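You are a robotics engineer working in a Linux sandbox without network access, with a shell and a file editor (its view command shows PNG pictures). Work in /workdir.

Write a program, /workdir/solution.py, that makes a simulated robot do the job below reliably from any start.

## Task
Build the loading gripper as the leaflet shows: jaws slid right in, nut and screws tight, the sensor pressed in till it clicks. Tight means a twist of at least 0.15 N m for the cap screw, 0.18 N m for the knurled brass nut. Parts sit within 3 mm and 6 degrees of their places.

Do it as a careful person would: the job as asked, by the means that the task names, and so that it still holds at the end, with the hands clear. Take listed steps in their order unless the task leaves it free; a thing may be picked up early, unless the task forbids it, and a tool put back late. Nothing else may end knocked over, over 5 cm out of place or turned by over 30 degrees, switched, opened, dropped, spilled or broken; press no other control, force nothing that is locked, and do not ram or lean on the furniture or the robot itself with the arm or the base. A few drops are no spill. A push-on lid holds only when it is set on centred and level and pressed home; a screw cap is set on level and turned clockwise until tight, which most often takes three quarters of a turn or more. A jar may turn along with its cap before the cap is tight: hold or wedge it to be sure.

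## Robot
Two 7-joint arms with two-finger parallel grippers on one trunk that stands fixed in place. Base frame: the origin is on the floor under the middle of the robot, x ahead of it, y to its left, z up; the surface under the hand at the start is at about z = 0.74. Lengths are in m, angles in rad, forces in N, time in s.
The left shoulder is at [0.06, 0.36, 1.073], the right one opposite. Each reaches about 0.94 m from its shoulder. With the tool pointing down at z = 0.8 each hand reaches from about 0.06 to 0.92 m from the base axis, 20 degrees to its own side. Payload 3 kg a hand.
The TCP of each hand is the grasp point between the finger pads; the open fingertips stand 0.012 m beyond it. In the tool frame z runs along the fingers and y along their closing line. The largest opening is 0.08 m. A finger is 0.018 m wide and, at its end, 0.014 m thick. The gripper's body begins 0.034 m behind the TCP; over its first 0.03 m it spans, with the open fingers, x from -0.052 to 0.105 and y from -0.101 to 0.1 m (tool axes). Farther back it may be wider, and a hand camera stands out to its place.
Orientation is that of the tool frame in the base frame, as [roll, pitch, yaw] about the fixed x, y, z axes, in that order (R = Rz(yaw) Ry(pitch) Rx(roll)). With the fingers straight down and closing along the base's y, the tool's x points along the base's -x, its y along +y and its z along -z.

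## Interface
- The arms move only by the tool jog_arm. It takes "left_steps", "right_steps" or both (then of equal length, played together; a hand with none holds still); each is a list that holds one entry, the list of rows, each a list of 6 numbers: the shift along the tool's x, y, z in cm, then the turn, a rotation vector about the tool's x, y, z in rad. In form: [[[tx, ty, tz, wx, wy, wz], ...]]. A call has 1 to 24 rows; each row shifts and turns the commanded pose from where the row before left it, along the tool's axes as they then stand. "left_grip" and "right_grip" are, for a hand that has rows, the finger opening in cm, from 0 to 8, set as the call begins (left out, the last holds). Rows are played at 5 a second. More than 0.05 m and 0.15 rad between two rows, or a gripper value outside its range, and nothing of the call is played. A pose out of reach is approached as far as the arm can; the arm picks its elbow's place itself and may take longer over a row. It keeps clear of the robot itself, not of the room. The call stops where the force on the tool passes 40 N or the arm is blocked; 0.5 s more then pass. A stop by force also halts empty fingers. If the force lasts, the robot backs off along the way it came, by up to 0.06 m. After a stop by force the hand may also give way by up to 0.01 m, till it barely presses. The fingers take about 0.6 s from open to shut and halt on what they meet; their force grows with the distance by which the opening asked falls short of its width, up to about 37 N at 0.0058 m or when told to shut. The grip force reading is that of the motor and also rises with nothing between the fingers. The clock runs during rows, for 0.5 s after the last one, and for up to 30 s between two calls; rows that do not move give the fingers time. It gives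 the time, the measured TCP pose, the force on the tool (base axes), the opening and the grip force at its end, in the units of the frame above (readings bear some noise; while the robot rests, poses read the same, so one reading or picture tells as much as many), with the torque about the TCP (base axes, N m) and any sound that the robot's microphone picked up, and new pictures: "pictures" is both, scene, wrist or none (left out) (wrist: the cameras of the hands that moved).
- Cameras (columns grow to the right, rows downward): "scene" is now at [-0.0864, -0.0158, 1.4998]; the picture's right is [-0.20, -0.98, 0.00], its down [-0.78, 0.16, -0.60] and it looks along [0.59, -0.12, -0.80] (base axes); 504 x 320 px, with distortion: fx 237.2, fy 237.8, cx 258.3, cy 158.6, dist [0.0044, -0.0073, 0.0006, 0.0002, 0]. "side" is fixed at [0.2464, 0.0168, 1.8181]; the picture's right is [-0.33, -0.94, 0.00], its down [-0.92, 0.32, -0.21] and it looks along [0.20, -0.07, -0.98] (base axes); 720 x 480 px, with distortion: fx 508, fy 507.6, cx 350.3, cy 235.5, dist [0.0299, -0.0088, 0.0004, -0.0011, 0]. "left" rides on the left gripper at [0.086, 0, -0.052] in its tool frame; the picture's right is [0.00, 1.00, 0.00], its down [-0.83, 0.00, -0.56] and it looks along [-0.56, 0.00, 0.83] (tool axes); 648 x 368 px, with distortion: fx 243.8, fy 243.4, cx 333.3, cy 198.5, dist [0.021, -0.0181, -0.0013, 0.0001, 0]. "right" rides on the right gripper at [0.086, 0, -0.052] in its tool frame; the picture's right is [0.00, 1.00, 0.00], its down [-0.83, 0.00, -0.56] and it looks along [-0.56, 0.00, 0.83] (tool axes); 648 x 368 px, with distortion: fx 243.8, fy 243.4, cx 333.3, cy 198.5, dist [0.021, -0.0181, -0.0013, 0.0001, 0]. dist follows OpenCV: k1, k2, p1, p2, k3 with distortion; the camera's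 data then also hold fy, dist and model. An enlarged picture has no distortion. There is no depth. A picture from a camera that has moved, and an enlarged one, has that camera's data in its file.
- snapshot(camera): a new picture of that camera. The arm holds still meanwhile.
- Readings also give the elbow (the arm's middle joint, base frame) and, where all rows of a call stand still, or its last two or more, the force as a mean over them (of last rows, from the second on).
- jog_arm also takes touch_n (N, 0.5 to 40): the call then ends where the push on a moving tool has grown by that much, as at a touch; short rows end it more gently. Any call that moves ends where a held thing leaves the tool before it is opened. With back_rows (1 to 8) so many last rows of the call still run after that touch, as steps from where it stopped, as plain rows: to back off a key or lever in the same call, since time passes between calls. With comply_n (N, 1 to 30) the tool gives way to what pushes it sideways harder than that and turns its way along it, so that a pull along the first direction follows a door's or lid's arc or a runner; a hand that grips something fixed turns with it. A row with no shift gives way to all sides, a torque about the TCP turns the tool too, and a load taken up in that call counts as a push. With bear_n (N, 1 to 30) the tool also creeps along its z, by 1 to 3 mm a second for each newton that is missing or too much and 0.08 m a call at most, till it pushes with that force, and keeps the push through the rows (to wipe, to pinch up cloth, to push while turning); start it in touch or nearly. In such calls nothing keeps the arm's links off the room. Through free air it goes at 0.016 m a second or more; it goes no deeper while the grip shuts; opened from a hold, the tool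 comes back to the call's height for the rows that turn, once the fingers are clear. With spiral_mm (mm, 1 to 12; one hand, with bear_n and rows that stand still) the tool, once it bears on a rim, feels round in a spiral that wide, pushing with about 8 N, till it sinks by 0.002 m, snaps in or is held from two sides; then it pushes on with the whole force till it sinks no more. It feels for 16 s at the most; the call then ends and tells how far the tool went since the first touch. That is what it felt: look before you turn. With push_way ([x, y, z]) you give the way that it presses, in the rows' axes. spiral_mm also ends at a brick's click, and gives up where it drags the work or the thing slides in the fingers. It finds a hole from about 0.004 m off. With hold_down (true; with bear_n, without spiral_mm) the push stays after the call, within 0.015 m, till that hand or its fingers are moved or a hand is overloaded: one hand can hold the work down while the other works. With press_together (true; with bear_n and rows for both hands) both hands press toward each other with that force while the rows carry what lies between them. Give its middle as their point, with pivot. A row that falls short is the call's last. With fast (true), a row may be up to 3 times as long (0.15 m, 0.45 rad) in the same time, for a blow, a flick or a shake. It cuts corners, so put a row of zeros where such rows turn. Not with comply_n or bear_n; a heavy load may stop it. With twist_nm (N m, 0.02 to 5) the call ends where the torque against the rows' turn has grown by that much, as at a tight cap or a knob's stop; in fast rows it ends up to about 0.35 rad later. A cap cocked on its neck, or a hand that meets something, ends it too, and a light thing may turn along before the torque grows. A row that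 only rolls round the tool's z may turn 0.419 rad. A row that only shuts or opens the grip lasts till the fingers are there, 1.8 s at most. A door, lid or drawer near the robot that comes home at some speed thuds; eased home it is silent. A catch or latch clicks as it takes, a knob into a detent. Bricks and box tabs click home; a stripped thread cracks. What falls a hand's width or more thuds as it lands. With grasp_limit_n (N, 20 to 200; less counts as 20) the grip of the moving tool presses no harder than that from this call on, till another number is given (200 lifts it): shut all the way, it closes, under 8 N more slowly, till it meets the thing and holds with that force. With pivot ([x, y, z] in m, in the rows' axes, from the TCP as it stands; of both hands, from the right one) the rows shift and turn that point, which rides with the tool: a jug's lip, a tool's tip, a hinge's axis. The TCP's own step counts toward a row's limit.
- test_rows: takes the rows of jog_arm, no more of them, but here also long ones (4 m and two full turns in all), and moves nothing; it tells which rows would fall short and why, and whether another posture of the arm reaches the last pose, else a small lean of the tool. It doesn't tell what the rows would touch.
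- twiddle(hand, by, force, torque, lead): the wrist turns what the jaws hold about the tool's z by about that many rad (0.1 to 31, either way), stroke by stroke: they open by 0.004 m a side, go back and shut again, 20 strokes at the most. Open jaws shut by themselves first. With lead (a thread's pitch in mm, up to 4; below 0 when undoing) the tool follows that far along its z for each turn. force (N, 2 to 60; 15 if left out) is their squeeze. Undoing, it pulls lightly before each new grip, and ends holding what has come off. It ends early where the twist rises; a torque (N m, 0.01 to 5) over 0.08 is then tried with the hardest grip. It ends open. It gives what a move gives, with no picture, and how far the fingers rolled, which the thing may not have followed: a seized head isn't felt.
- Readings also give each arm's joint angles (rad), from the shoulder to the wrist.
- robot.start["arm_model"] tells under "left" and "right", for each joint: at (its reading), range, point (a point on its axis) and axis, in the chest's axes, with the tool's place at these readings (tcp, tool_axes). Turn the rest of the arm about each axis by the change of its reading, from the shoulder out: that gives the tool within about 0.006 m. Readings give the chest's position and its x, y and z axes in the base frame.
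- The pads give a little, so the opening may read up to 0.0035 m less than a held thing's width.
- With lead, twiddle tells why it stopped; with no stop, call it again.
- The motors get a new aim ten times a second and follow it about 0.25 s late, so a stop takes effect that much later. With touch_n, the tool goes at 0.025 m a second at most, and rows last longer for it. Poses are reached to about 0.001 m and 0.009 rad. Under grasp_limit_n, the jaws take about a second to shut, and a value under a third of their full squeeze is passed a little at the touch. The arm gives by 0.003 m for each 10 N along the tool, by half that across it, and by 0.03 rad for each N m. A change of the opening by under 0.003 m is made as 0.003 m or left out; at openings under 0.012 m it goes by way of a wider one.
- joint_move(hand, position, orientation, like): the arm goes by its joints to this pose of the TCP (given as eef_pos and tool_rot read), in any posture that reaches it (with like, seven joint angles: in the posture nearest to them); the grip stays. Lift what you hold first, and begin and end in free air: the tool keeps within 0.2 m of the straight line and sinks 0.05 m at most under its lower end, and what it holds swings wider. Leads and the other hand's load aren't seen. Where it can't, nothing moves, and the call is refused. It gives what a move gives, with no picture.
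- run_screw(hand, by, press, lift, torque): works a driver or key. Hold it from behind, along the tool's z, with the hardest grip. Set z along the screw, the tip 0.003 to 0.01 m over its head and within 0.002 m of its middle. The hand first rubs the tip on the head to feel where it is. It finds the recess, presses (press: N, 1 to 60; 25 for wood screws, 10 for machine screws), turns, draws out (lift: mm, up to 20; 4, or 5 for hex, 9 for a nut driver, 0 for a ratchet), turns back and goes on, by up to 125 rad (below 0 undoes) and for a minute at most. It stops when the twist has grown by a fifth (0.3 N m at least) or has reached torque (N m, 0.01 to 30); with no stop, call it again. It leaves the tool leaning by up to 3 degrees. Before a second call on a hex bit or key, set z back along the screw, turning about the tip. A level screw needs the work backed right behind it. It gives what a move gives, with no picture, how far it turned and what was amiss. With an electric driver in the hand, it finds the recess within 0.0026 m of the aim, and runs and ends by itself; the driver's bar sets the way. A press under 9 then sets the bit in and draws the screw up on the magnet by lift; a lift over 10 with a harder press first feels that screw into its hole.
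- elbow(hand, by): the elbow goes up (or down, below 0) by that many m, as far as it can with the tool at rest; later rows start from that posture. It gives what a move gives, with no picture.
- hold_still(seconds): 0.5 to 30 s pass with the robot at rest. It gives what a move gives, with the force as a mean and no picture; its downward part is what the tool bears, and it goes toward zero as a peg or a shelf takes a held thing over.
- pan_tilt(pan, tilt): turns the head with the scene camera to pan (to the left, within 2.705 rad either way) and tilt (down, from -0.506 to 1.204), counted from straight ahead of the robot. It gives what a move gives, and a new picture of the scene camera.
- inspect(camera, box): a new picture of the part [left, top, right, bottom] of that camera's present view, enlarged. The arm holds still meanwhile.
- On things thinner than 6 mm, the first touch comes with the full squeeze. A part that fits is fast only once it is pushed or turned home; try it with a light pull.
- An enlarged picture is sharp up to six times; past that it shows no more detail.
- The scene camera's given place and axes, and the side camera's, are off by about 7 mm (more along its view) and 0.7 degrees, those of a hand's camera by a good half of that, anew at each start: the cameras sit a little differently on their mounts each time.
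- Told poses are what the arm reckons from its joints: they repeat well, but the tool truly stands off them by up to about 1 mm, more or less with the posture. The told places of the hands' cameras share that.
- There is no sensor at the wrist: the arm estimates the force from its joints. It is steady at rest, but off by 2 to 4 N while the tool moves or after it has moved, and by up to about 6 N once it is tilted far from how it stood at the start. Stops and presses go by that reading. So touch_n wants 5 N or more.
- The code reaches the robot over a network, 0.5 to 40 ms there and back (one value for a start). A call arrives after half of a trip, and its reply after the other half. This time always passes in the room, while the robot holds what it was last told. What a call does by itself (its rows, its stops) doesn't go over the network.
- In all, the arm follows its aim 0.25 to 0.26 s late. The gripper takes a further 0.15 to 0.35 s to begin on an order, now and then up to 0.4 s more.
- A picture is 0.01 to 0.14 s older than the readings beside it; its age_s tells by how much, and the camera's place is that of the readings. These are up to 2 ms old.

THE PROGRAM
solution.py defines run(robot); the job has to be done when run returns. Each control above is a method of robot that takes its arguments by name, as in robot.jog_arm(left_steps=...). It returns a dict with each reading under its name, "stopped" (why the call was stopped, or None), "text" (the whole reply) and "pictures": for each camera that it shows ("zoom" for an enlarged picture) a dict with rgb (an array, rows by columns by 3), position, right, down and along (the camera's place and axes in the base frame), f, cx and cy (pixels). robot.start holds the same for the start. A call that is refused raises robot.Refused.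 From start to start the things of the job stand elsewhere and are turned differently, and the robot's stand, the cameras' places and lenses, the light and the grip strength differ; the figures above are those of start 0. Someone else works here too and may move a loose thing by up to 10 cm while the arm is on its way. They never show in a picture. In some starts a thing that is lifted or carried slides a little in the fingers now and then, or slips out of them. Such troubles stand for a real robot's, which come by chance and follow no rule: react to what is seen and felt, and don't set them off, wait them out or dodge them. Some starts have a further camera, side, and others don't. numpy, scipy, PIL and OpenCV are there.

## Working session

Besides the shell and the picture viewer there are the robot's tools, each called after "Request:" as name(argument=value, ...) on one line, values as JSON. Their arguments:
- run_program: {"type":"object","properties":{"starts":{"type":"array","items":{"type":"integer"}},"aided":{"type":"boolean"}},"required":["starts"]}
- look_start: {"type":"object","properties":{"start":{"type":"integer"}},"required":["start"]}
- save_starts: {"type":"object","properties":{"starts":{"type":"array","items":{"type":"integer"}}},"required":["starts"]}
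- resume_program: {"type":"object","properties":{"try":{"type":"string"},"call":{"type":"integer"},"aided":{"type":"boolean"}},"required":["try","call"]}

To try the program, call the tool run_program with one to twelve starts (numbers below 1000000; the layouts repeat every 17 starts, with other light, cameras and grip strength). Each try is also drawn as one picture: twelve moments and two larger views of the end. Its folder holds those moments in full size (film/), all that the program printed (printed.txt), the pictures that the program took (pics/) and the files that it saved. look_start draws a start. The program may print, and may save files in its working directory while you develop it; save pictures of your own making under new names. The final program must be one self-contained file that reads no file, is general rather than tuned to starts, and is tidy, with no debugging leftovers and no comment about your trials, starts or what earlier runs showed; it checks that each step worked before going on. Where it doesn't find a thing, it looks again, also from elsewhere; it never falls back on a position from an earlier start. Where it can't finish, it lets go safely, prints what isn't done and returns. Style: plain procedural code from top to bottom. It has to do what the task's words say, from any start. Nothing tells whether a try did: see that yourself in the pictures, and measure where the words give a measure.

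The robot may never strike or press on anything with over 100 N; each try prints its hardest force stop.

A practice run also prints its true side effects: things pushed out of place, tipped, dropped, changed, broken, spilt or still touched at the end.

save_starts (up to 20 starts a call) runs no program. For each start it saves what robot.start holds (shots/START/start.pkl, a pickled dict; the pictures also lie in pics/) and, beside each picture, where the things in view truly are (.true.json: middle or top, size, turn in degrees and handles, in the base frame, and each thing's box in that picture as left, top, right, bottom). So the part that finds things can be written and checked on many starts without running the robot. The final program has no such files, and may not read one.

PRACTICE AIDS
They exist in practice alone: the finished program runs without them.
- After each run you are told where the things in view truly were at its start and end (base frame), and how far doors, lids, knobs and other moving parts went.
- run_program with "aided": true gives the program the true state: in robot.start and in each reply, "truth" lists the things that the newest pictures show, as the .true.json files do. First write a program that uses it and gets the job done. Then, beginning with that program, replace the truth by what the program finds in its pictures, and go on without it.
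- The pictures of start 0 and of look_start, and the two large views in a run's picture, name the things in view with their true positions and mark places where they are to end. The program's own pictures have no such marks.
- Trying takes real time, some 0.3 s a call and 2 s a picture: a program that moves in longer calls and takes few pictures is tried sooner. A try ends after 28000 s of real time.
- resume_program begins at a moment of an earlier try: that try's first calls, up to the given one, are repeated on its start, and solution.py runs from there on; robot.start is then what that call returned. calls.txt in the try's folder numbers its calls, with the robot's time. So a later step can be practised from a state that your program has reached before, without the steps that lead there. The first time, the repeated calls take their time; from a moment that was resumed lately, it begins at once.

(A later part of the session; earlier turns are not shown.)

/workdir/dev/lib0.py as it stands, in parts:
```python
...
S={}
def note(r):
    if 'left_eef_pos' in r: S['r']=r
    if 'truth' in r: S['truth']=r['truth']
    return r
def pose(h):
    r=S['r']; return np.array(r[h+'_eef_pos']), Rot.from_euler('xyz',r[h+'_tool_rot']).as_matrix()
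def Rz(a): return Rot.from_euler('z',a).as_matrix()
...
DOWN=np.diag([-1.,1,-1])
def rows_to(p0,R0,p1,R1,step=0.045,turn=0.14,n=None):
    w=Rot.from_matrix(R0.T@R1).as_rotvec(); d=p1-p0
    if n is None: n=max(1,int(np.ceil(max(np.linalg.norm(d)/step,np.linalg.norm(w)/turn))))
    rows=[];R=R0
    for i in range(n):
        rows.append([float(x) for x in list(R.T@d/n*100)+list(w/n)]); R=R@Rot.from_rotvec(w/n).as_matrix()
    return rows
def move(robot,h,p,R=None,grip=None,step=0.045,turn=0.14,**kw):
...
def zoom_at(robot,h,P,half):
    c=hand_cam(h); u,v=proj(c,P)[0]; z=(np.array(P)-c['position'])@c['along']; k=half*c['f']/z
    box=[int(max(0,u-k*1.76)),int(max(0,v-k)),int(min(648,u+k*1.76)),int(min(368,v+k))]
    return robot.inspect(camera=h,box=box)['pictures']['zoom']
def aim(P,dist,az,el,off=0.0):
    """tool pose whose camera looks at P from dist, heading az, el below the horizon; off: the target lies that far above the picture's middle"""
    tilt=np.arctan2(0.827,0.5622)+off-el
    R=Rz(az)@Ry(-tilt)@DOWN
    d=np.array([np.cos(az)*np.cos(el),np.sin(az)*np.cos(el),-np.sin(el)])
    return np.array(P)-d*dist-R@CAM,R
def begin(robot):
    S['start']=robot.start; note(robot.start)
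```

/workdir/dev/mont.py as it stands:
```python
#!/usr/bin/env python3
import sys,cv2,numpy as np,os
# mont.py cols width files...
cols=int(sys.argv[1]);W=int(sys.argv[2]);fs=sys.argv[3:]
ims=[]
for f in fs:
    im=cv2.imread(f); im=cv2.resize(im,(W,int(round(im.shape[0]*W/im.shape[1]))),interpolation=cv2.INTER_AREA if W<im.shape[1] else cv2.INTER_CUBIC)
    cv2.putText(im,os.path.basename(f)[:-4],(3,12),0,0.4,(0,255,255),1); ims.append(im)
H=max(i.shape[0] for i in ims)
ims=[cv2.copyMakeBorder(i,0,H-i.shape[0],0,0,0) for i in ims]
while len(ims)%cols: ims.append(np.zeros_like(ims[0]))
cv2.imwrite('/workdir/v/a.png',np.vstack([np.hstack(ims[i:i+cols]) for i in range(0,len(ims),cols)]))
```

View /workdir/v/a.png

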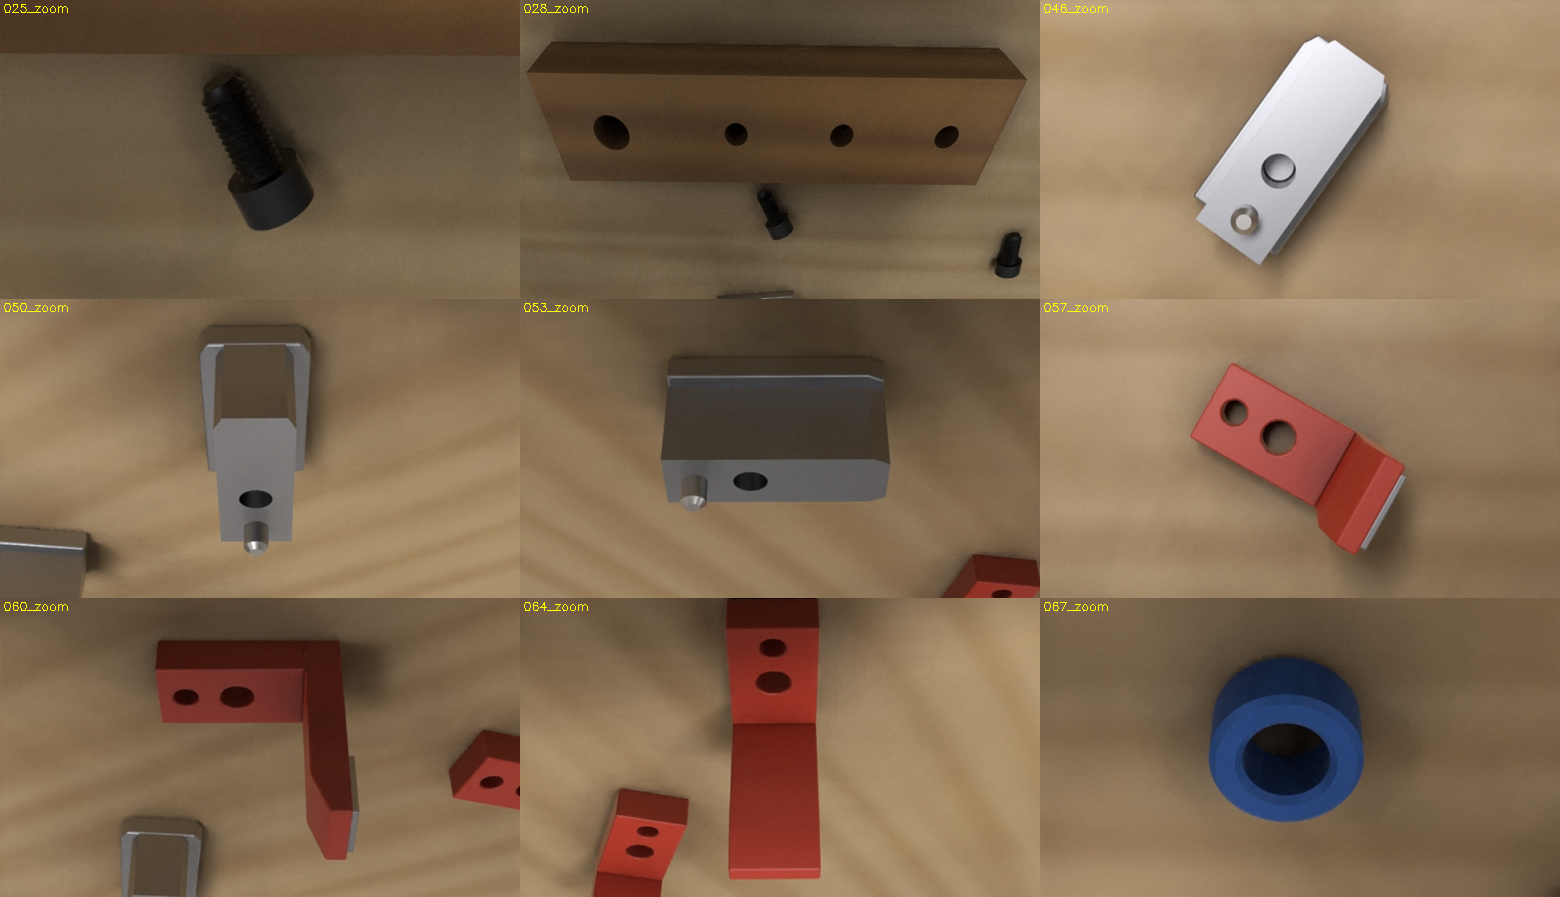

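```bash
cd /workdir; cat > dev/e1.py <<'E'
def run(robot):
    print(robot.start.keys())
    S['start']=pickle.load(open('/workdir/shots/0/start.pkl','rb'))
    r=note(robot.hold_still(seconds=0.5)); print(r['text'])
    h='right'
    p,R=aim([0.562,-0.339,0.745],0.22,0,np.radians(80),-0.1)
    print(p)
    p0,R0=pose(h)
    rows=rows_to(p0,R0,p,R); print(rows)
    r=robot.test_rows(right_steps=[rows]); print(r)
    r=move(robot,h,p,R); print(r['text'])
E
cat dev/lib0.py dev/e1.py > solution.py
```

```text
(no output)
```

Request:
resume_program(try="005_start0", call=19)

```text
start 0: the program ran to its end; ended at 21 s after 3 calls; force stops 0; side effects: none; picture: runs/006_start0/film.png
truly, at the start (base frame, m): base jaw middle [0.61, 0.056, 0.757], turned 103.0 degrees; gripper finger middle [0.346, 0.01, 0.765], turned -73.0 degrees; base jaw middle [0.527, 0.054, 0.757], turned 45.0 degrees; gripper finger middle [0.441, 0.242, 0.765], turned -120.0 degrees; base jaw middle [0.513, 0.163, 0.757], turned -36.0 degrees; gripper finger middle [0.522, 0.292, 0.765], turned -138.0 degrees; bronze ring middle [0.522, -0.184, 0.752], turned 47.0 degrees; blue buffer middle [0.384, 0.171, 0.747], turned -87.0 degrees; pusher star middle [0.42, -0.188, 0.747], turned -148.0 degrees; cap screw middle [0.588, -0.203, 0.745], turned 140.0 degrees; cap screw middle [0.414, -0.303, 0.745], turned 37.0 degrees; cap screw middle [0.562, -0.339, 0.745], turned 153.0 degrees; knurled brass nut middle [0.442, -0.463, 0.746], turned 117.0 degrees; green sensor middle [0.565, -0.5, 0.749], turned 10.0 degrees; cross-handled hex key middle [0.652, -0.345, 0.798], turned -83.0 degrees; screw rack middle [0.51, -0.34, 0.754], turned -90.0 degrees
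truly, at the end (base frame, m): base jaw middle [0.61, 0.056, 0.757], turned 103.0 degrees; gripper finger middle [0.346, 0.01, 0.765], turned -73.0 degrees; base jaw middle [0.527, 0.054, 0.757], turned 45.0 degrees; gripper finger middle [0.441, 0.242, 0.765], turned -120.0 degrees; base jaw middle [0.513, 0.163, 0.757], turned -36.0 degrees; gripper finger middle [0.522, 0.292, 0.765], turned -138.0 degrees; bronze ring middle [0.522, -0.184, 0.752], turned 47.0 degrees; blue buffer middle [0.384, 0.171, 0.747], turned -87.0 degrees; pusher star middle [0.42, -0.188, 0.747], turned -148.0 degrees; cap screw middle [0.588, -0.203, 0.745], turned 140.0 degrees; cap screw middle [0.414, -0.303, 0.745], turned 37.0 degrees; cap screw middle [0.562, -0.339, 0.745], turned 153.0 degrees; knurled brass nut middle [0.442, -0.463, 0.746], turned 117.0 degrees; green sensor middle [0.565, -0.5, 0.749], turned 10.0 degrees; cross-handled hex key middle [0.652, -0.345, 0.798], turned -83.0 degrees; screw rack middle [0.51, -0.34, 0.754], turned -90.0 degrees
.014, -0.567, 2.084]
right_elbow: [0.224, -0.2542, 1.3349]
chest position: [0.0, 0.0001, 1.073]
chest axes: [[1.0, 0.0, 0.0], [0.0, 1.0, 0.0], [0.0, 0.0, 1.0]]
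head pan, tilt: [-0.201, 0.923]
[ 0.5724 -0.339   0.8737]
[[-0.3712526651585964, 0.08705352703243585, 0.6047397791109564, -0.000559021436267856, 0.12593135942988246, 0.0007435447186875903], [-0.44420584856440126, 0.08703295938647934, 0.5533746348333359, -0.000559021436267856, 0.12593135942988246, 0.0007435447186875903], [-0.5101299101254565, 0.08709529368671028, 0.4932534267578235, -0.000559021436267856, 0.12593135942988246, 0.0007435447186875903], [-0.5679807034691997, 0.08723954264363327, 0.425328392046991, -0.000559021436267856, 0.12593135942988246, 0.0007435447186875903], [-0.6168419516765612, 0.08746342155236894, 0.3506753697332047, -0.000559021436267856, 0.12593135942988246, 0.0007435447186875903], [-0.6559397598468553, 0.08776338447923371, 0.2704767609095397, -0.000559021436267856, 0.12593135942988246, 0.0007435447186875903], [-0.6846548725275285, 0.08813468042444729, 0.1860028011243659, -0.000559021436267856, 0.12593135942988246, 0.0007435447186875903]]
{'stopped': None, 'text': 'right hand would fall short: row 1, 2, 3, 4, 5, 6, 7 (row 1: joint 6, 7 at its end (1 is at the shoulder); short by 0.007 m and 0.122 rad; another posture of the arm reaches the last pose)', 'right hand would fall short': 'row 1, 2, 3, 4, 5, 6, 7 (row 1: joint 6, 7 at its end (1 is at the shoulder); short by 0.007 m and 0.122 rad; another posture of the arm reaches the last pose)', 'pictures': {}}
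clock: 20.9
left_eef_pos: [0.4994, 0.4497, 1.0795]
left_tool_rot: [3.141, 0.0, 3.14]
left_force: [1.7, 1.3, 1.0]
left_torque: [-0.26, 0.08, -0.11]
left_width: 0.0801
left_grip_force: 0.0
left_joint angles: [-0.044, -0.307, -0.148, 2.377, -0.051, 1.068, -0.162]
left_elbow: [0.042, 0.3711, 1.3988]
right_eef_pos: [0.5331, -0.3452, 0.903]
right_tool_rot: [-3.138, 0.359, -3.135]
right_force: [0.4, 0.8, 0.5]
right_torque: [-0.3, 0.12, 0.0]
right_width: 0.0801
right_grip_force: 0.1
right_joint angles: [0.979, 0.51, -1.211, 2.278, -2.011, -0.564, 2.08]
right_elbow: [0.224, -0.2542, 1.3349]
right hand out of reach, approached as far as the arm can: row 1 (row 1: joint 6, 7 at its end (1 is at the shoulder); short by 0.007 m and 0.122 rad)
right joints allow a turn about the tool's z of: [0.0, -6.283]
chest position: [0.0, 0.0001, 1.073]
chest axes: [[1.0, 0.0, 0.0], [0.0, 1.0, 0.0], [0.0, 0.0, 1.0]]
head pan, tilt: [-0.201, 0.923]
```

```bash
cd /workdir; cat > dev/t_body.py <<'E'
import pickle,numpy as np,cv2,json,glob
def back(p,uv,z):
    d=p['along']+p['right']*(uv[0]-p['cx'])/p['f']+p['down']*(uv[1]-p['cy'])/p['f']
    return p['position']+d*(z-p['position'][2])/d[2]
for i in range(17):
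    s=pickle.load(open(f'shots/{i}/start.pkl','rb'))
    out=[]
    for c in ('scene','side'):
        p=s['pictures'][c]; im=p['rgb'].astype(float)
        H,W=im.shape[:2]; v,u=np.mgrid[:H,:W]
        d=p['along']+p['right']*((u-p['cx'])/p['f'])[...,None]+p['down']*((v-p['cy'])/p['f'])[...,None]
        P=p['position']+d*((0.79-p['position'][2])/d[...,2])[...,None]
        m=(im[...,2]>im[...,0]*1.05)&(im.sum(2)<400)&(im.sum(2)>110)&(P[...,0]>0.4)&(P[...,0]<0.85)&(abs(P[...,1])<0.25)
        m=cv2.morphologyEx(m.astype(np.uint8),cv2.MORPH_OPEN,np.ones((3,3)))
        n,l,st,ce=cv2.connectedComponentsWithStats(m)
        if n>1:
            k=1+np.argmax(st[1:,4]); out.append(back(p,ce[k],0.79)[:2])
    b=out[0]
    print(i,np.round(out,3).tolist(),'R %.2f L %.2f'%(np.hypot(b[0]-.06,b[1]+.36),np.hypot(b[0]-.06,b[1]-.36)))
E
python3 dev/t_body.py; python3 - <<'E'
import pickle,numpy as np
np.set_printoptions(precision=4,suppress=True)
for i in (0,1,2):
    s=pickle.load(open(f'/workdir/shots/{i}/start.pkl','rb'))
    for h in('left','right'):
        m=s['arm_model'][h];P=np.array(m['point']);print(i,h,np.linalg.norm(np.diff(np.vstack([P,m['tcp']]),axis=0),axis=1), s['pictures'][h]['f'],s['pictures'][h]['fy'],s['pictures'][h]['cx'],s['pictures'][h]['cy'],s['pictures'][h]['rgb'].shape)
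for i in range(17):
    s=pickle.load(open(f'/workdir/shots/{i}/start.pkl','rb'))
    from scipy.spatial.transform import Rotation as Rot
    h='left';p=s['pictures'][h];R=Rot.from_euler('xyz',s[h+'_tool_rot']).as_matrix()
    print(i,R.T@(p['position']-s[h+'_eef_pos']),R.T@p['along'],p['f'],p['rgb'].shape,s['pictures']['right']['f'],s['pictures']['scene']['f'],s['pictures']['scene']['rgb'].shape,s['pictures']['scene']['position'])
E
```

```text
0 [[0.553, -0.061], [0.561, -0.073]] R 0.58 L 0.65
1 [[0.515, -0.022], [0.516, -0.016]] R 0.57 L 0.59
2 [[0.507, -0.008], [0.521, 0.123]] R 0.57 L 0.58
3 [[0.598, 0.076], [0.616, 0.056]] R 0.69 L 0.61
4 [[0.555, -0.063], [0.557, -0.071]] R 0.58 L 0.65
5 [[0.505, -0.004], [0.504, -0.015]] R 0.57 L 0.57
6 [[0.569, 0.026], [0.56, 0.033]] R 0.64 L 0.61
7 [[0.678, 0.047], [0.658, 0.034]] R 0.74 L 0.69
8 [[0.71, 0.074], [0.721, 0.062]] R 0.78 L 0.71
9 [[0.608, -0.058], [0.6, -0.066]] R 0.63 L 0.69
10 [[0.505, 0.001], [0.507, -0.019]] R 0.57 L 0.57
11 [[0.494, -0.03], [0.502, -0.027]] R 0.55 L 0.58
12 [[0.604, -0.023], [0.608, -0.016]] R 0.64 L 0.66
13 [[0.553, 0.027], [0.562, 0.049]] R 0.63 L 0.59
14 [[0.583, 0.079], [0.618, 0.088]] R 0.68 L 0.59
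15 [[0.522, 0.021], [0.572, 0.033]] R 0.60 L 0.57
16 [[0.534, 0.032], [0.552, 0.029]] R 0.62 L 0.58
0 left [0.     0.316  0.0826 0.3927 0.     0.1386 0.1   ] 243.8 243.4 333.3 198.5 (368, 648, 3)
0 right [0.     0.316  0.0825 0.3927 0.     0.1385 0.1   ] 243.8 243.4 333.3 198.5 (368, 648, 3)
1 left [0.     0.316  0.0825 0.3928 0.     0.1385 0.1   ] 243.8 243.4 333.3 198.5 (368, 648, 3)
1 right [0.     0.316  0.0825 0.3928 0.     0.1385 0.1   ] 243.8 243.4 333.3 198.5 (368, 648, 3)
2 left [0.     0.316  0.0825 0.3927 0.     0.1386 0.1   ] 243.8 243.4 333.3 198.5 (368, 648, 3)
2 right [0.     0.316  0.0824 0.3928 0.     0.1385 0.1   ] 243.8 243.4 333.3 198.5 (368, 648, 3)
0 [ 0.0861  0.0007 -0.052 ] [-0.5623 -0.0001  0.827 ] 243.8 (368, 648, 3) 243.8 237.2 (320, 504, 3) [-0.0864 -0.0158  1.4998]
1 [ 0.0865  0.0004 -0.0523] [-0.5617  0.0001  0.8274] 243.8 (368, 648, 3) 243.8 203.2 (320, 504, 3) [-0.0907 -0.0156  1.4949]
2 [ 0.0863  0.0006 -0.052 ] [-0.5626 -0.0002  0.8268] 243.8 (368, 648, 3) 243.8 201.1 (320, 504, 3) [-0.0904 -0.0142  1.4948]
3 [ 0.0867 -0.0009 -0.0522] [-0.5624  0.0002  0.8269] 243.8 (368, 648, 3) 243.8 262.1 (320, 504, 3) [-0.0816  0.003   1.5042]
4 [ 0.0855 -0.0002 -0.0523] [-0.5627  0.0002  0.8266] 243.8 (368, 648, 3) 243.8 234.1 (320, 504, 3) [-0.0854 -0.0111  1.5001]
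5 [ 0.0869 -0.0008 -0.0522] [-0.5622  0.0003  0.827 ] 243.8 (368, 648, 3) 243.8 238.7 (320, 504, 3) [-0.0869  0.0004  1.4973]
6 [ 0.0866  0.0007 -0.052 ] [-0.562   0.001   0.8271] 243.8 (368, 648, 3) 243.8 207.8 (320, 504, 3) [-0.0842  0.0042  1.5007]
7 [ 0.0869  0.0004 -0.0519] [-0.5618  0.001   0.8273] 243.8 (368, 648, 3) 243.8 223.7 (320, 504, 3) [-0.0792 -0.0011  1.5075]
8 [ 0.0864  0.0008 -0.0523] [-0.563  -0.0008  0.8264] 243.8 (368, 648, 3) 243.8 210.4 (320, 504, 3) [-0.0774  0.004   1.5105]
9 [ 0.0857  0.     -0.0523] [-0.5629  0.0022  0.8265] 243.8 (368, 648, 3) 243.8 242.9 (320, 504, 3) [-0.0845 -0.0163  1.5024]
10 [ 0.0865 -0.0008 -0.0521] [-0.561   0.0012  0.8278] 243.8 (368, 648, 3) 243.8 250.8 (320, 504, 3) [-0.0858  0.0006  1.4986]
11 [ 0.0868 -0.0002 -0.0521] [-0.562   0.001   0.8272] 243.8 (368, 648, 3) 243.8 257.2 (320, 504, 3) [-0.0888 -0.0039  1.4953]
12 [ 0.0867  0.0005 -0.0522] [-0.5624  0.0002  0.8269] 243.8 (368, 648, 3) 243.8 263.8 (320, 504, 3) [-0.0813  0.0029  1.5045]
13 [ 0.0863  0.0006 -0.0522] [-0.5606 -0.0016  0.8282] 243.8 (368, 648, 3) 243.8 216.6 (320, 504, 3) [-0.0851 -0.0037  1.4995]
14 [ 0.0865  0.0006 -0.0521] [-0.5626  0.0002  0.8267] 243.8 (368, 648, 3) 243.8 260.1 (320, 504, 3) [-0.0811  0.0001  1.5048]
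15 [ 0.0868  0.0007 -0.0521] [-0.5604  0.0006  0.8282] 243.8 (368, 648, 3) 243.8 246.4 (320, 504, 3) [-0.0823  0.001   1.502 ]
16 [ 0.0853 -0.0001 -0.0522] [-0.56   -0.0013  0.8284] 243.8 (368, 648, 3) 243.8 260.0 (320, 504, 3) [-0.0839  0.0038  1.5011]
```

```bash
cd /workdir; cat >> dev/lib0.py <<'E'
def rotm(w):
    return Rot.from_rotvec(w).as_matrix()
def fk(h,q):
    m=S['start']['arm_model'][h]; R=np.eye(3); t=np.array([0,0,1.073]); ax=[];pt=[]
    for a,p,d in zip(np.array(m['axis']),np.array(m['point']),np.array(q)-m['at']):
        a=a/np.linalg.norm(a); ax.append(R@a); pt.append(R@p+t)
        Ri=rotm(a*d); t=t+R@(p-Ri@p); R=R@Ri
    return R@m['tcp']+t, R@np.array(m['tool_axes']).T, np.array(ax),np.array(pt)
def ik(h,p,R,q0=None):
    m=S['start']['arm_model'][h]; lo,hi=np.array(m['range']).T; sg=1 if h=='right' else -1
    az=np.arctan2(p[1]+0.36*sg,p[0]-0.06); yaw=np.arctan2(-R[1,0],-R[0,0])
    q7=(sg*(az-yaw)+0.785+np.pi)%(2*np.pi)-np.pi-0.785
    nom=np.array([sg*az,0.2,0,2.0,0,0.9,q7]); q=nom.copy() if q0 is None else np.array(q0)
    for i in range(100):
        pp,RR,ax,pt=fk(h,q); e=np.r_[p-pp,0.3*Rot.from_matrix(R@RR.T).as_rotvec()]
        J=np.vstack([np.cross(ax,pp-pt).T,0.3*ax.T]); Ji=J.T@np.linalg.inv(J@J.T+1e-4*np.eye(6))
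        g=np.zeros(7); g[2]=-q[2]*0.3; g[4]=-q[4]*0.1
        dq=Ji@e+(np.eye(7)-Ji@J)@g*(i<70); q=np.clip(q+dq*min(1,0.3/np.abs(dq).max()),lo+0.02,hi-0.02)
    return q,np.linalg.norm(e)
SHOTS=[]
def keep(h,pic,tag):
    r=S['r']; SHOTS.append(dict(tag=tag,hand=h,pic=pic,r={k:v for k,v in r.items() if k not in('pictures','text')}))
    pickle.dump(SHOTS,open('shots.pkl','wb'))
def jmove(robot,h,p,R):
    q,e=ik(h,np.array(p),R)
    r=note(robot.joint_move(hand=h,position=list(map(float,p)),orientation=list(map(float,Rot.from_matrix(R).as_euler('xyz'))),like=list(map(float,q))))
    print('jm',q,round(e,4),r[h+'_joint angles'],r['clock']); return r
E
cat > dev/e1.py <<'E'
import time
def look(robot,h,P,dist,az,el,half,tag,off=0.1,j=False):
    p,R=aim(P,dist,np.radians(az),np.radians(el),-off)
    if j: jmove(robot,h,p,R)
    else: move(robot,h,p,R)
    e0=pose(h)[0]-p
    note(robot.hold_still(seconds=0.5))
    t=time.time()
    z=zoom_at(robot,h,P,half); keep(h,z,tag); pp,RR=pose(h)
    print(tag,'err',e0*1000,(pp-p)*1000,'cam',RR.T@(z['position']-pp)*1000,RR.T@z['along'],round(z['f']),round(time.time()-t,2))
def run(robot):
    begin(robot)
    jmove(robot,'left',[0.5,0.45,1.08],DOWN)
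    h='right'
    look(robot,h,[0.562,-0.339,0.745],0.22,0,80,0.025,'screw')
    look(robot,h,[0.51,-0.34,0.768],0.22,0,85,0.055,'rack')
    look(robot,h,[0.565,-0.5,0.749],0.22,0,80,0.03,'sensor')
    look(robot,h,[0.565,-0.5,0.749],0.2,-50,50,0.03,'sensor')
    look(robot,h,[0.442,-0.463,0.746],0.2,0,55,0.025,'nut')
    look(robot,h,[0.42,-0.188,0.747],0.22,0,50,0.04,'star')
    look(robot,h,[0.42,-0.188,0.747],0.22,0,85,0.04,'star')
    look(robot,h,[0.522,-0.184,0.752],0.22,0,55,0.025,'ring')
    look(robot,h,[0.588,-0.203,0.745],0.2,-40,50,0.025,'screw')
    look(robot,h,[0.414,-0.303,0.745],0.2,0,50,0.025,'screw')
    move(robot,h,[0.5,-0.25,1.1],DOWN)
    for yaw in (0,90,180):
        jmove(robot,'left',[0.5,0.1,1.15],Rz(np.radians(-yaw))@DOWN)
        if yaw==0:
            p,R=aim([0.5,0.1,1.2],0.42,np.radians(90),0.0,-0.0)
            jmove(robot,h,p,R)
        z=zoom_at(robot,h,[0.5,0.1,1.22],0.11); keep(h,z,'hand')
E
cat dev/lib0.py dev/e1.py > solution.py
```

```text
(no output)
```

Request:
run_program(starts=[0])

```text
start 0: the program ran to its end; ended at 42 s after 39 calls; force stops 0; side effects: none; picture: runs/007_start0/film.png
truly, at the start (base frame, m): base jaw middle [0.61, 0.056, 0.757], turned 103.0 degrees; gripper finger middle [0.346, 0.01, 0.765], turned -73.0 degrees; base jaw middle [0.527, 0.054, 0.757], turned 45.0 degrees; gripper finger middle [0.441, 0.242, 0.765], turned -120.0 degrees; base jaw middle [0.513, 0.163, 0.757], turned -36.0 degrees; gripper finger middle [0.522, 0.292, 0.765], turned -138.0 degrees; bronze ring middle [0.522, -0.184, 0.752], turned 47.0 degrees; blue buffer middle [0.384, 0.171, 0.747], turned -87.0 degrees; pusher star middle [0.42, -0.188, 0.747], turned -148.0 degrees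; cap screw middle [0.588, -0.203, 0.745], turned 140.0 degrees; cap screw middle [0.414, -0.303, 0.745], turned 37.0 degrees; cap screw middle [0.562, -0.339, 0.745], turned 153.0 degrees; knurled brass nut middle [0.442, -0.463, 0.746], turned 117.0 degrees; green sensor middle [0.565, -0.5, 0.749], turned 10.0 degrees; cross-handled hex key middle [0.652, -0.345, 0.798], turned -83.0 degrees; screw rack middle [0.51, -0.34, 0.754], turned -90.0 degrees
truly, at the end (base frame, m): base jaw middle [0.61, 0.056, 0.757], turned 103.0 degrees; gripper finger middle [0.346, 0.01, 0.765], turned -73.0 degrees; base jaw middle [0.527, 0.054, 0.757], turned 45.0 degrees; gripper finger middle [0.441, 0.242, 0.765], turned -120.0 degrees; base jaw middle [0.513, 0.163, 0.757], turned -36.0 degrees; gripper finger middle [0.522, 0.292, 0.765], turned -138.0 degrees; bronze ring middle [0.522, -0.184, 0.752], turned 47.0 degrees; blue buffer middle [0.384, 0.171, 0.747], turned -87.0 degrees; pusher star middle [0.42, -0.188, 0.747], turned -148.0 degrees; cap screw middle [0.588, -0.203, 0.745], turned 140.0 degrees; cap screw middle [0.414, -0.303, 0.745], turned 37.0 degrees; cap screw middle [0.562, -0.339, 0.745], turned 153.0 degrees; knurled brass nut middle [0.442, -0.463, 0.746], turned 117.0 degrees; green sensor middle [0.565, -0.5, 0.749], turned 10.0 degrees; cross-handled hex key middle [0.652, -0.345, 0.798], turned -83.0 degrees
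jm [-0.2019 -0.3024  0.      2.3745 -0.      1.0694 -0.202 ] 0.0 [-0.19, -0.304, -0.01, 2.375, -0.002, 1.068, -0.202] 2.0
screw err [-0.8713  0.6     0.1229] [-0.7713  0.4     0.0229] cam [ 86.3313  -1.1988 -51.8626] [-0.5622  0.0007  0.827 ] 1613 0.91
rack err [-0.3468 -0.9     0.2164] [-0.0468 -0.9    -0.0836] cam [ 86.5615  -0.8488 -51.7012] [-0.5628  0.0004  0.8267] 734 0.73
sensor err [ 1.2287  0.     -0.3771] [ 0.6287  0.2    -0.4771] cam [ 86.5454  -1.0037 -51.4501] [-0.5618  0.0005  0.8272] 1340 0.76
sensor err [0.3191 0.0423 0.1976] [0.0191 0.4423 0.3976] cam [ 85.9292  -0.7228 -51.761 ] [-0.5624  0.0005  0.8269] 1226 0.72
nut err [0.1102 0.1    0.1788] [0.2102 0.2    0.1788] cam [ 86.7633  -0.7447 -51.7418] [-0.5621 -0.0001  0.8271] 1461 0.85
star err [-0.7432 -0.1    -0.6233] [-0.5432  0.     -0.5233] cam [ 86.7027  -0.7203 -51.7256] [-0.563  -0.0004  0.8265] 1008 0.76
star err [ 0.0532  0.3    -0.0836] [ 0.1532  0.2    -0.4836] cam [ 86.645   -0.9488 -51.8358] [-0.5622  0.0006  0.8271] 1007 0.88
ring err [-0.5183  0.      0.1958] [-0.3183  0.1     0.1958] cam [ 86.3237  -0.6618 -51.6959] [-0.5618 -0.      0.8273] 1613 1.14
screw err [ 0.2577 -0.0191 -0.1024] [ 0.3577 -0.0191  0.0976] cam [ 85.7811  -0.8848 -51.7547] [-0.5623  0.0007  0.827 ] 1461 0.77
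screw err [-0.599   0.4    -0.2024] [-0.299   0.4    -0.4024] cam [ 86.5059  -1.0762 -51.8313] [-0.5619  0.0012  0.8273] 1464 1.15
jm [ 0.5337 -0.1561  0.      2.0429 -0.      1.2548  0.5336] 0.0 [0.532, -0.157, 0.002, 2.042, 0.0, 1.255, 0.532] 32.5
jm [ 0.0386 -0.3693 -0.0944  2.2052  0.9474  1.4546 -1.8143] 0.0 [0.073, -0.372, -0.122, 2.208, 0.939, 1.445, -1.808] 35.9
jm [ 0.5335 -0.1558  0.      2.0426 -0.      1.2548 -1.0374] 0.0 [0.609, -0.155, -0.07, 2.04, -0.009, 1.258, -1.028] 38.8
jm [ 0.5337 -0.1555  0.      2.0423 -0.      1.2548 -2.608 ] 0.0 [0.59, -0.157, -0.052, 2.044, -0.012, 1.253, -2.601] 41.7
```

```bash
cd /workdir; d=$(ls -d runs/* | tail -1); ls $d; cat $d/printed.txt; dev/mont.py 3 520 $(ls $d/pics/*zoom.png | head -9)
```

```text
calls.txt
film
film.png
pics
printed.txt
shots.pkl
solution.py
jm [-0.2019 -0.3024  0.      2.3745 -0.      1.0694 -0.202 ] 0.0 [-0.19, -0.304, -0.01, 2.375, -0.002, 1.068, -0.202] 2.0
screw err [-0.8713  0.6     0.1229] [-0.7713  0.4     0.0229] cam [ 86.3313  -1.1988 -51.8626] [-0.5622  0.0007  0.827 ] 1613 0.91
rack err [-0.3468 -0.9     0.2164] [-0.0468 -0.9    -0.0836] cam [ 86.5615  -0.8488 -51.7012] [-0.5628  0.0004  0.8267] 734 0.73
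sensor err [ 1.2287  0.     -0.3771] [ 0.6287  0.2    -0.4771] cam [ 86.5454  -1.0037 -51.4501] [-0.5618  0.0005  0.8272] 1340 0.76
sensor err [0.3191 0.0423 0.1976] [0.0191 0.4423 0.3976] cam [ 85.9292  -0.7228 -51.761 ] [-0.5624  0.0005  0.8269] 1226 0.72
nut err [0.1102 0.1    0.1788] [0.2102 0.2    0.1788] cam [ 86.7633  -0.7447 -51.7418] [-0.5621 -0.0001  0.8271] 1461 0.85
star err [-0.7432 -0.1    -0.6233] [-0.5432  0.     -0.5233] cam [ 86.7027  -0.7203 -51.7256] [-0.563  -0.0004  0.8265] 1008 0.76
star err [ 0.0532  0.3    -0.0836] [ 0.1532  0.2    -0.4836] cam [ 86.645   -0.9488 -51.8358] [-0.5622  0.0006  0.8271] 1007 0.88
ring err [-0.5183  0.      0.1958] [-0.3183  0.1     0.1958] cam [ 86.3237  -0.6618 -51.6959] [-0.5618 -0.      0.8273] 1613 1.14
screw err [ 0.2577 -0.0191 -0.1024] [ 0.3577 -0.0191  0.0976] cam [ 85.7811  -0.8848 -51.7547] [-0.5623  0.0007  0.827 ] 1461 0.77
screw err [-0.599   0.4    -0.2024] [-0.299   0.4    -0.4024] cam [ 86.5059  -1.0762 -51.8313] [-0.5619  0.0012  0.8273] 1464 1.15
jm [ 0.5337 -0.1561  0.      2.0429 -0.      1.2548  0.5336] 0.0 [0.532, -0.157, 0.002, 2.042, 0.0, 1.255, 0.532] 32.5
jm [ 0.0386 -0.3693 -0.0944  2.2052  0.9474  1.4546 -1.8143] 0.0 [0.073, -0.372, -0.122, 2.208, 0.939, 1.445, -1.808] 35.9
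jm [ 0.5335 -0.1558  0.      2.0426 -0.      1.2548 -1.0374] 0.0 [0.609, -0.155, -0.07, 2.04, -0.009, 1.258, -1.028] 38.8
jm [ 0.5337 -0.1555  0.      2.0423 -0.      1.2548 -2.608 ] 0.0 [0.59, -0.157, -0.052, 2.044, -0.012, 1.253, -2.601] 41.7
```

View /workdir/v/a.png

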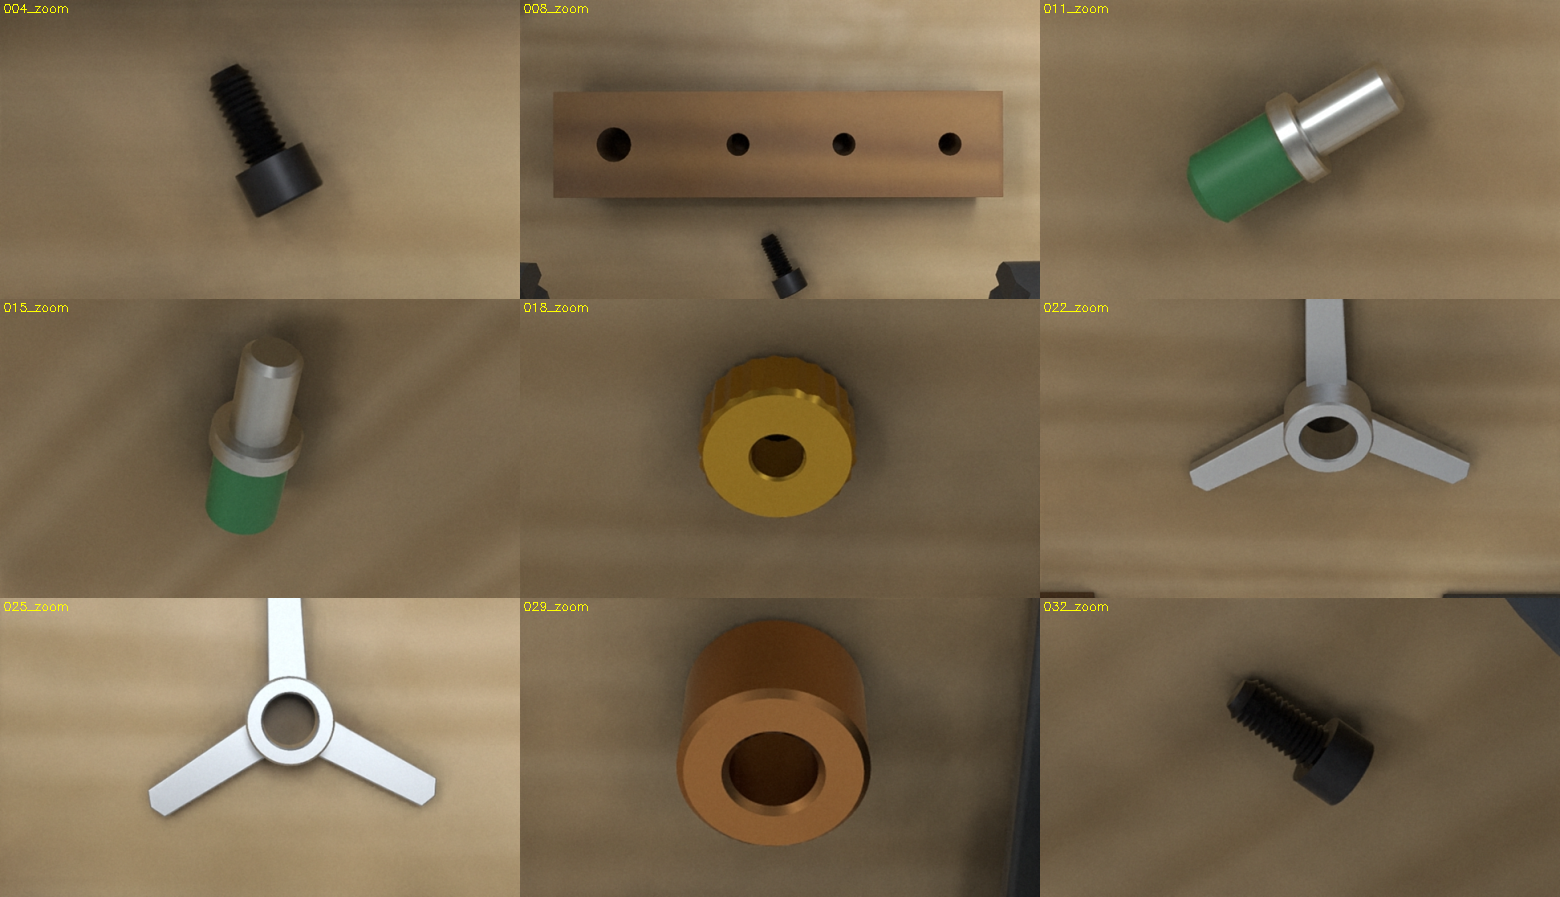

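```bash
cd /workdir; d=$(ls -d runs/* | tail -1); dev/mont.py 2 648 $(ls $d/pics/*zoom.png | tail -4)
```

```text
(no output)
```

View /workdir/v/a.png

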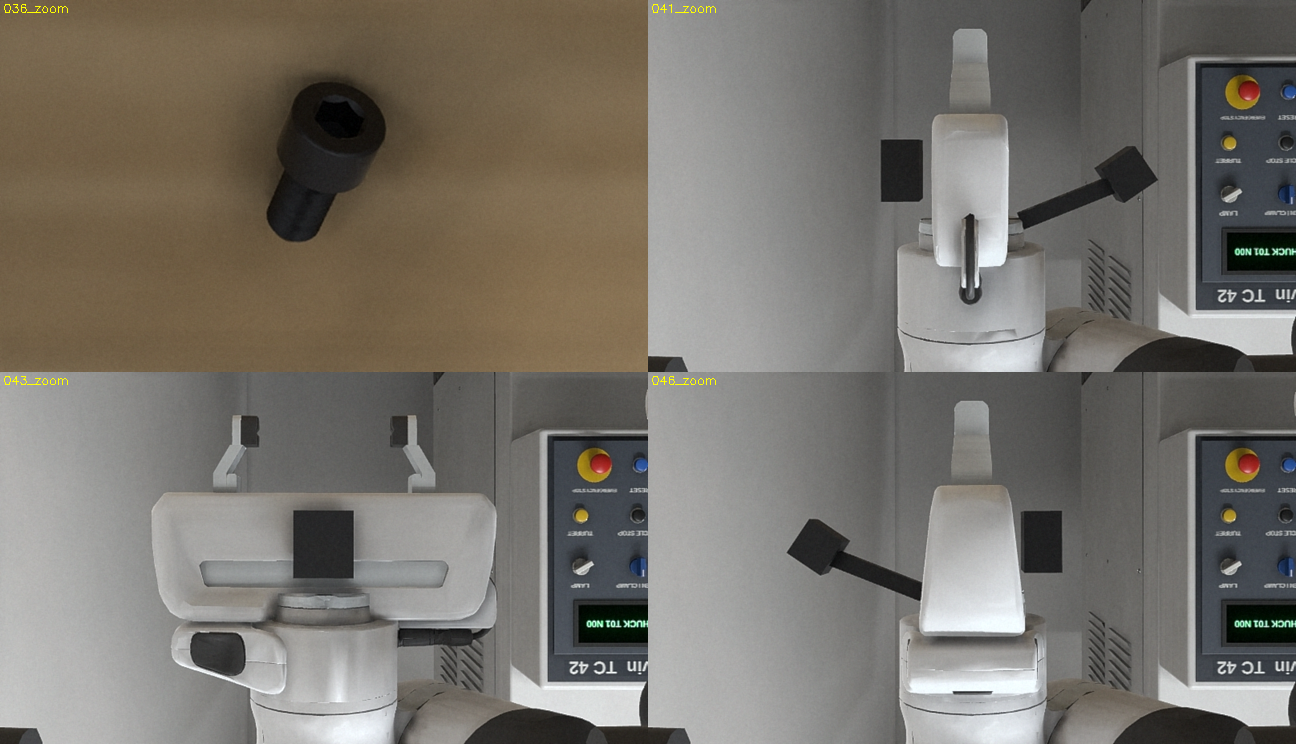

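```bash
cd /workdir; cat > dev/meas.py <<'E'
import json,cv2,numpy as np
np.set_printoptions(precision=1,suppress=True,linewidth=160)
def load(f):
    j=json.load(open(f+'.json')); p={k:(np.array(v) if isinstance(v,list) else v) for k,v in j.items()}; p['rgb']=cv2.imread(f+'.png')[...,::-1].copy(); return p
def ray(p,uv):
    d=p['along']+p['right']*(uv[0]-p['cx'])/p['f']+p['down']*(uv[1]-p['cy'])/p['f']; return d/np.linalg.norm(d)
def back(p,uv,z):
    d=ray(p,uv); return (p['position']+d*(z/1000-p['position'][2])/d[2])*1000
def tri(*a):
    A=np.zeros((3,3));b=np.zeros(3)
    for p,uv in a:
        d=ray(p,uv);M=np.eye(3)-np.outer(d,d);A+=M;b+=M@p['position']
    return np.linalg.solve(A,b)*1000
E
python3 - <<'E'
import sys;sys.path.insert(0,'dev')
from meas import *
L=lambda n:load(f'runs/005_start0/pics/{n:03d}_zoom')
a,b,c,d,e=[L(n) for n in(4,8,11,15,18)]
print('stud top',tri((a,(334,193)),(b,(334,304)),(c,(335,341)),(d,(329,341)),(e,(330,315))))
print('shoulder',tri((a,(334,191)),(b,(334,271)),(c,(335,305)),(d,(329,305)),(e,(329,284))))
p1=tri((a,(316,63)),(b,(309,84)),(c,(307,150)),(e,(461,163)));print('slot top corner',p1)
p2=tri((a,(352,63)),(b,(359,80)),(c,(366,150)));print('slot top corner',p2)
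print('holder top',tri((a,(496,90)),(b,(565,87)),(c,(616,130)),(d,(517,205)),(e,(497,231))))
print('plate screw',tri((a,(237,80)),(d,(116,41)),(e,(153,69))))
z=p1[2]
for uv in[(316,63),(352,63),(316,150),(352,150),(297,185),(370,185),(315,215),(352,215),(224,226),(241,257),(425,259),(443,227),(333,302)]: print(uv,back(a,uv,z))
for uv in[(198,178),(468,178),(333,44),(333,315)]: print(uv,back(a,uv,z-14))
for uv in[(223,67),(442,67),(226,280),(437,281)]: print(uv,back(a,uv,748))
for uv in[(476,90),(516,90),(484,89),(508,89)]: print(uv,back(a,uv,800))
E
python3 -c "
import cv2,numpy as np
a=cv2.imread('/workdir/runs/005_start0/pics/011_zoom.png')[::-1,::-1]
a=(255*(a/255.)**0.6).astype(np.uint8)
cv2.imwrite('/workdir/v/a.png',cv2.resize(a,None,fx=2,fy=2,interpolation=cv2.INTER_CUBIC))"
```

```text
stud top [558.7 -72.8 854.6]
shoulder [558.7 -72.7 842.1]
slot top corner [495.9 -80.9 807.7]
slot top corner [494.4 -63.8 805.9]
holder top [508.6  14.8 793.9]
plate screw [ 540.  -161.8  798. ]
(316, 63) [494.7 -81.4 807.7]
(352, 63) [494.5 -62.9 807.7]
(316, 150) [539.4 -81.2 807.7]
(352, 150) [539.2 -62.4 807.7]
(297, 185) [557.8 -91.1 807.7]
(370, 185) [557.5 -52.7 807.7]
(315, 215) [573.6 -81.5 807.7]
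(352, 215) [573.5 -62.  807.7]
(224, 226) [ 579.8 -129.6  807.7]
(241, 257) [ 596.4 -120.8  807.7]
(425, 259) [596.9 -22.7 807.7]
(443, 227) [579.6 -13.6 807.7]
(333, 302) [620.7 -71.6 807.7]
(198, 178) [ 555.5 -146.4  793.7]
(468, 178) [554.4   2.8 793.7]
(333, 44) [482.4 -72.5 793.7]
(333, 315) [632.7 -71.3 793.7]
(223, 67) [ 488.8 -140.8  748. ]
(442, 67) [487.7  -3.1 748. ]
(226, 280) [ 625.3 -140.3  748. ]
(437, 281) [625.2  -2.6 748. ]
(476, 90) [507.    3.8 800. ]
(516, 90) [506.8  25.2 800. ]
(484, 89) [506.4   8.1 800. ]
(508, 89) [506.3  20.9 800. ]
```

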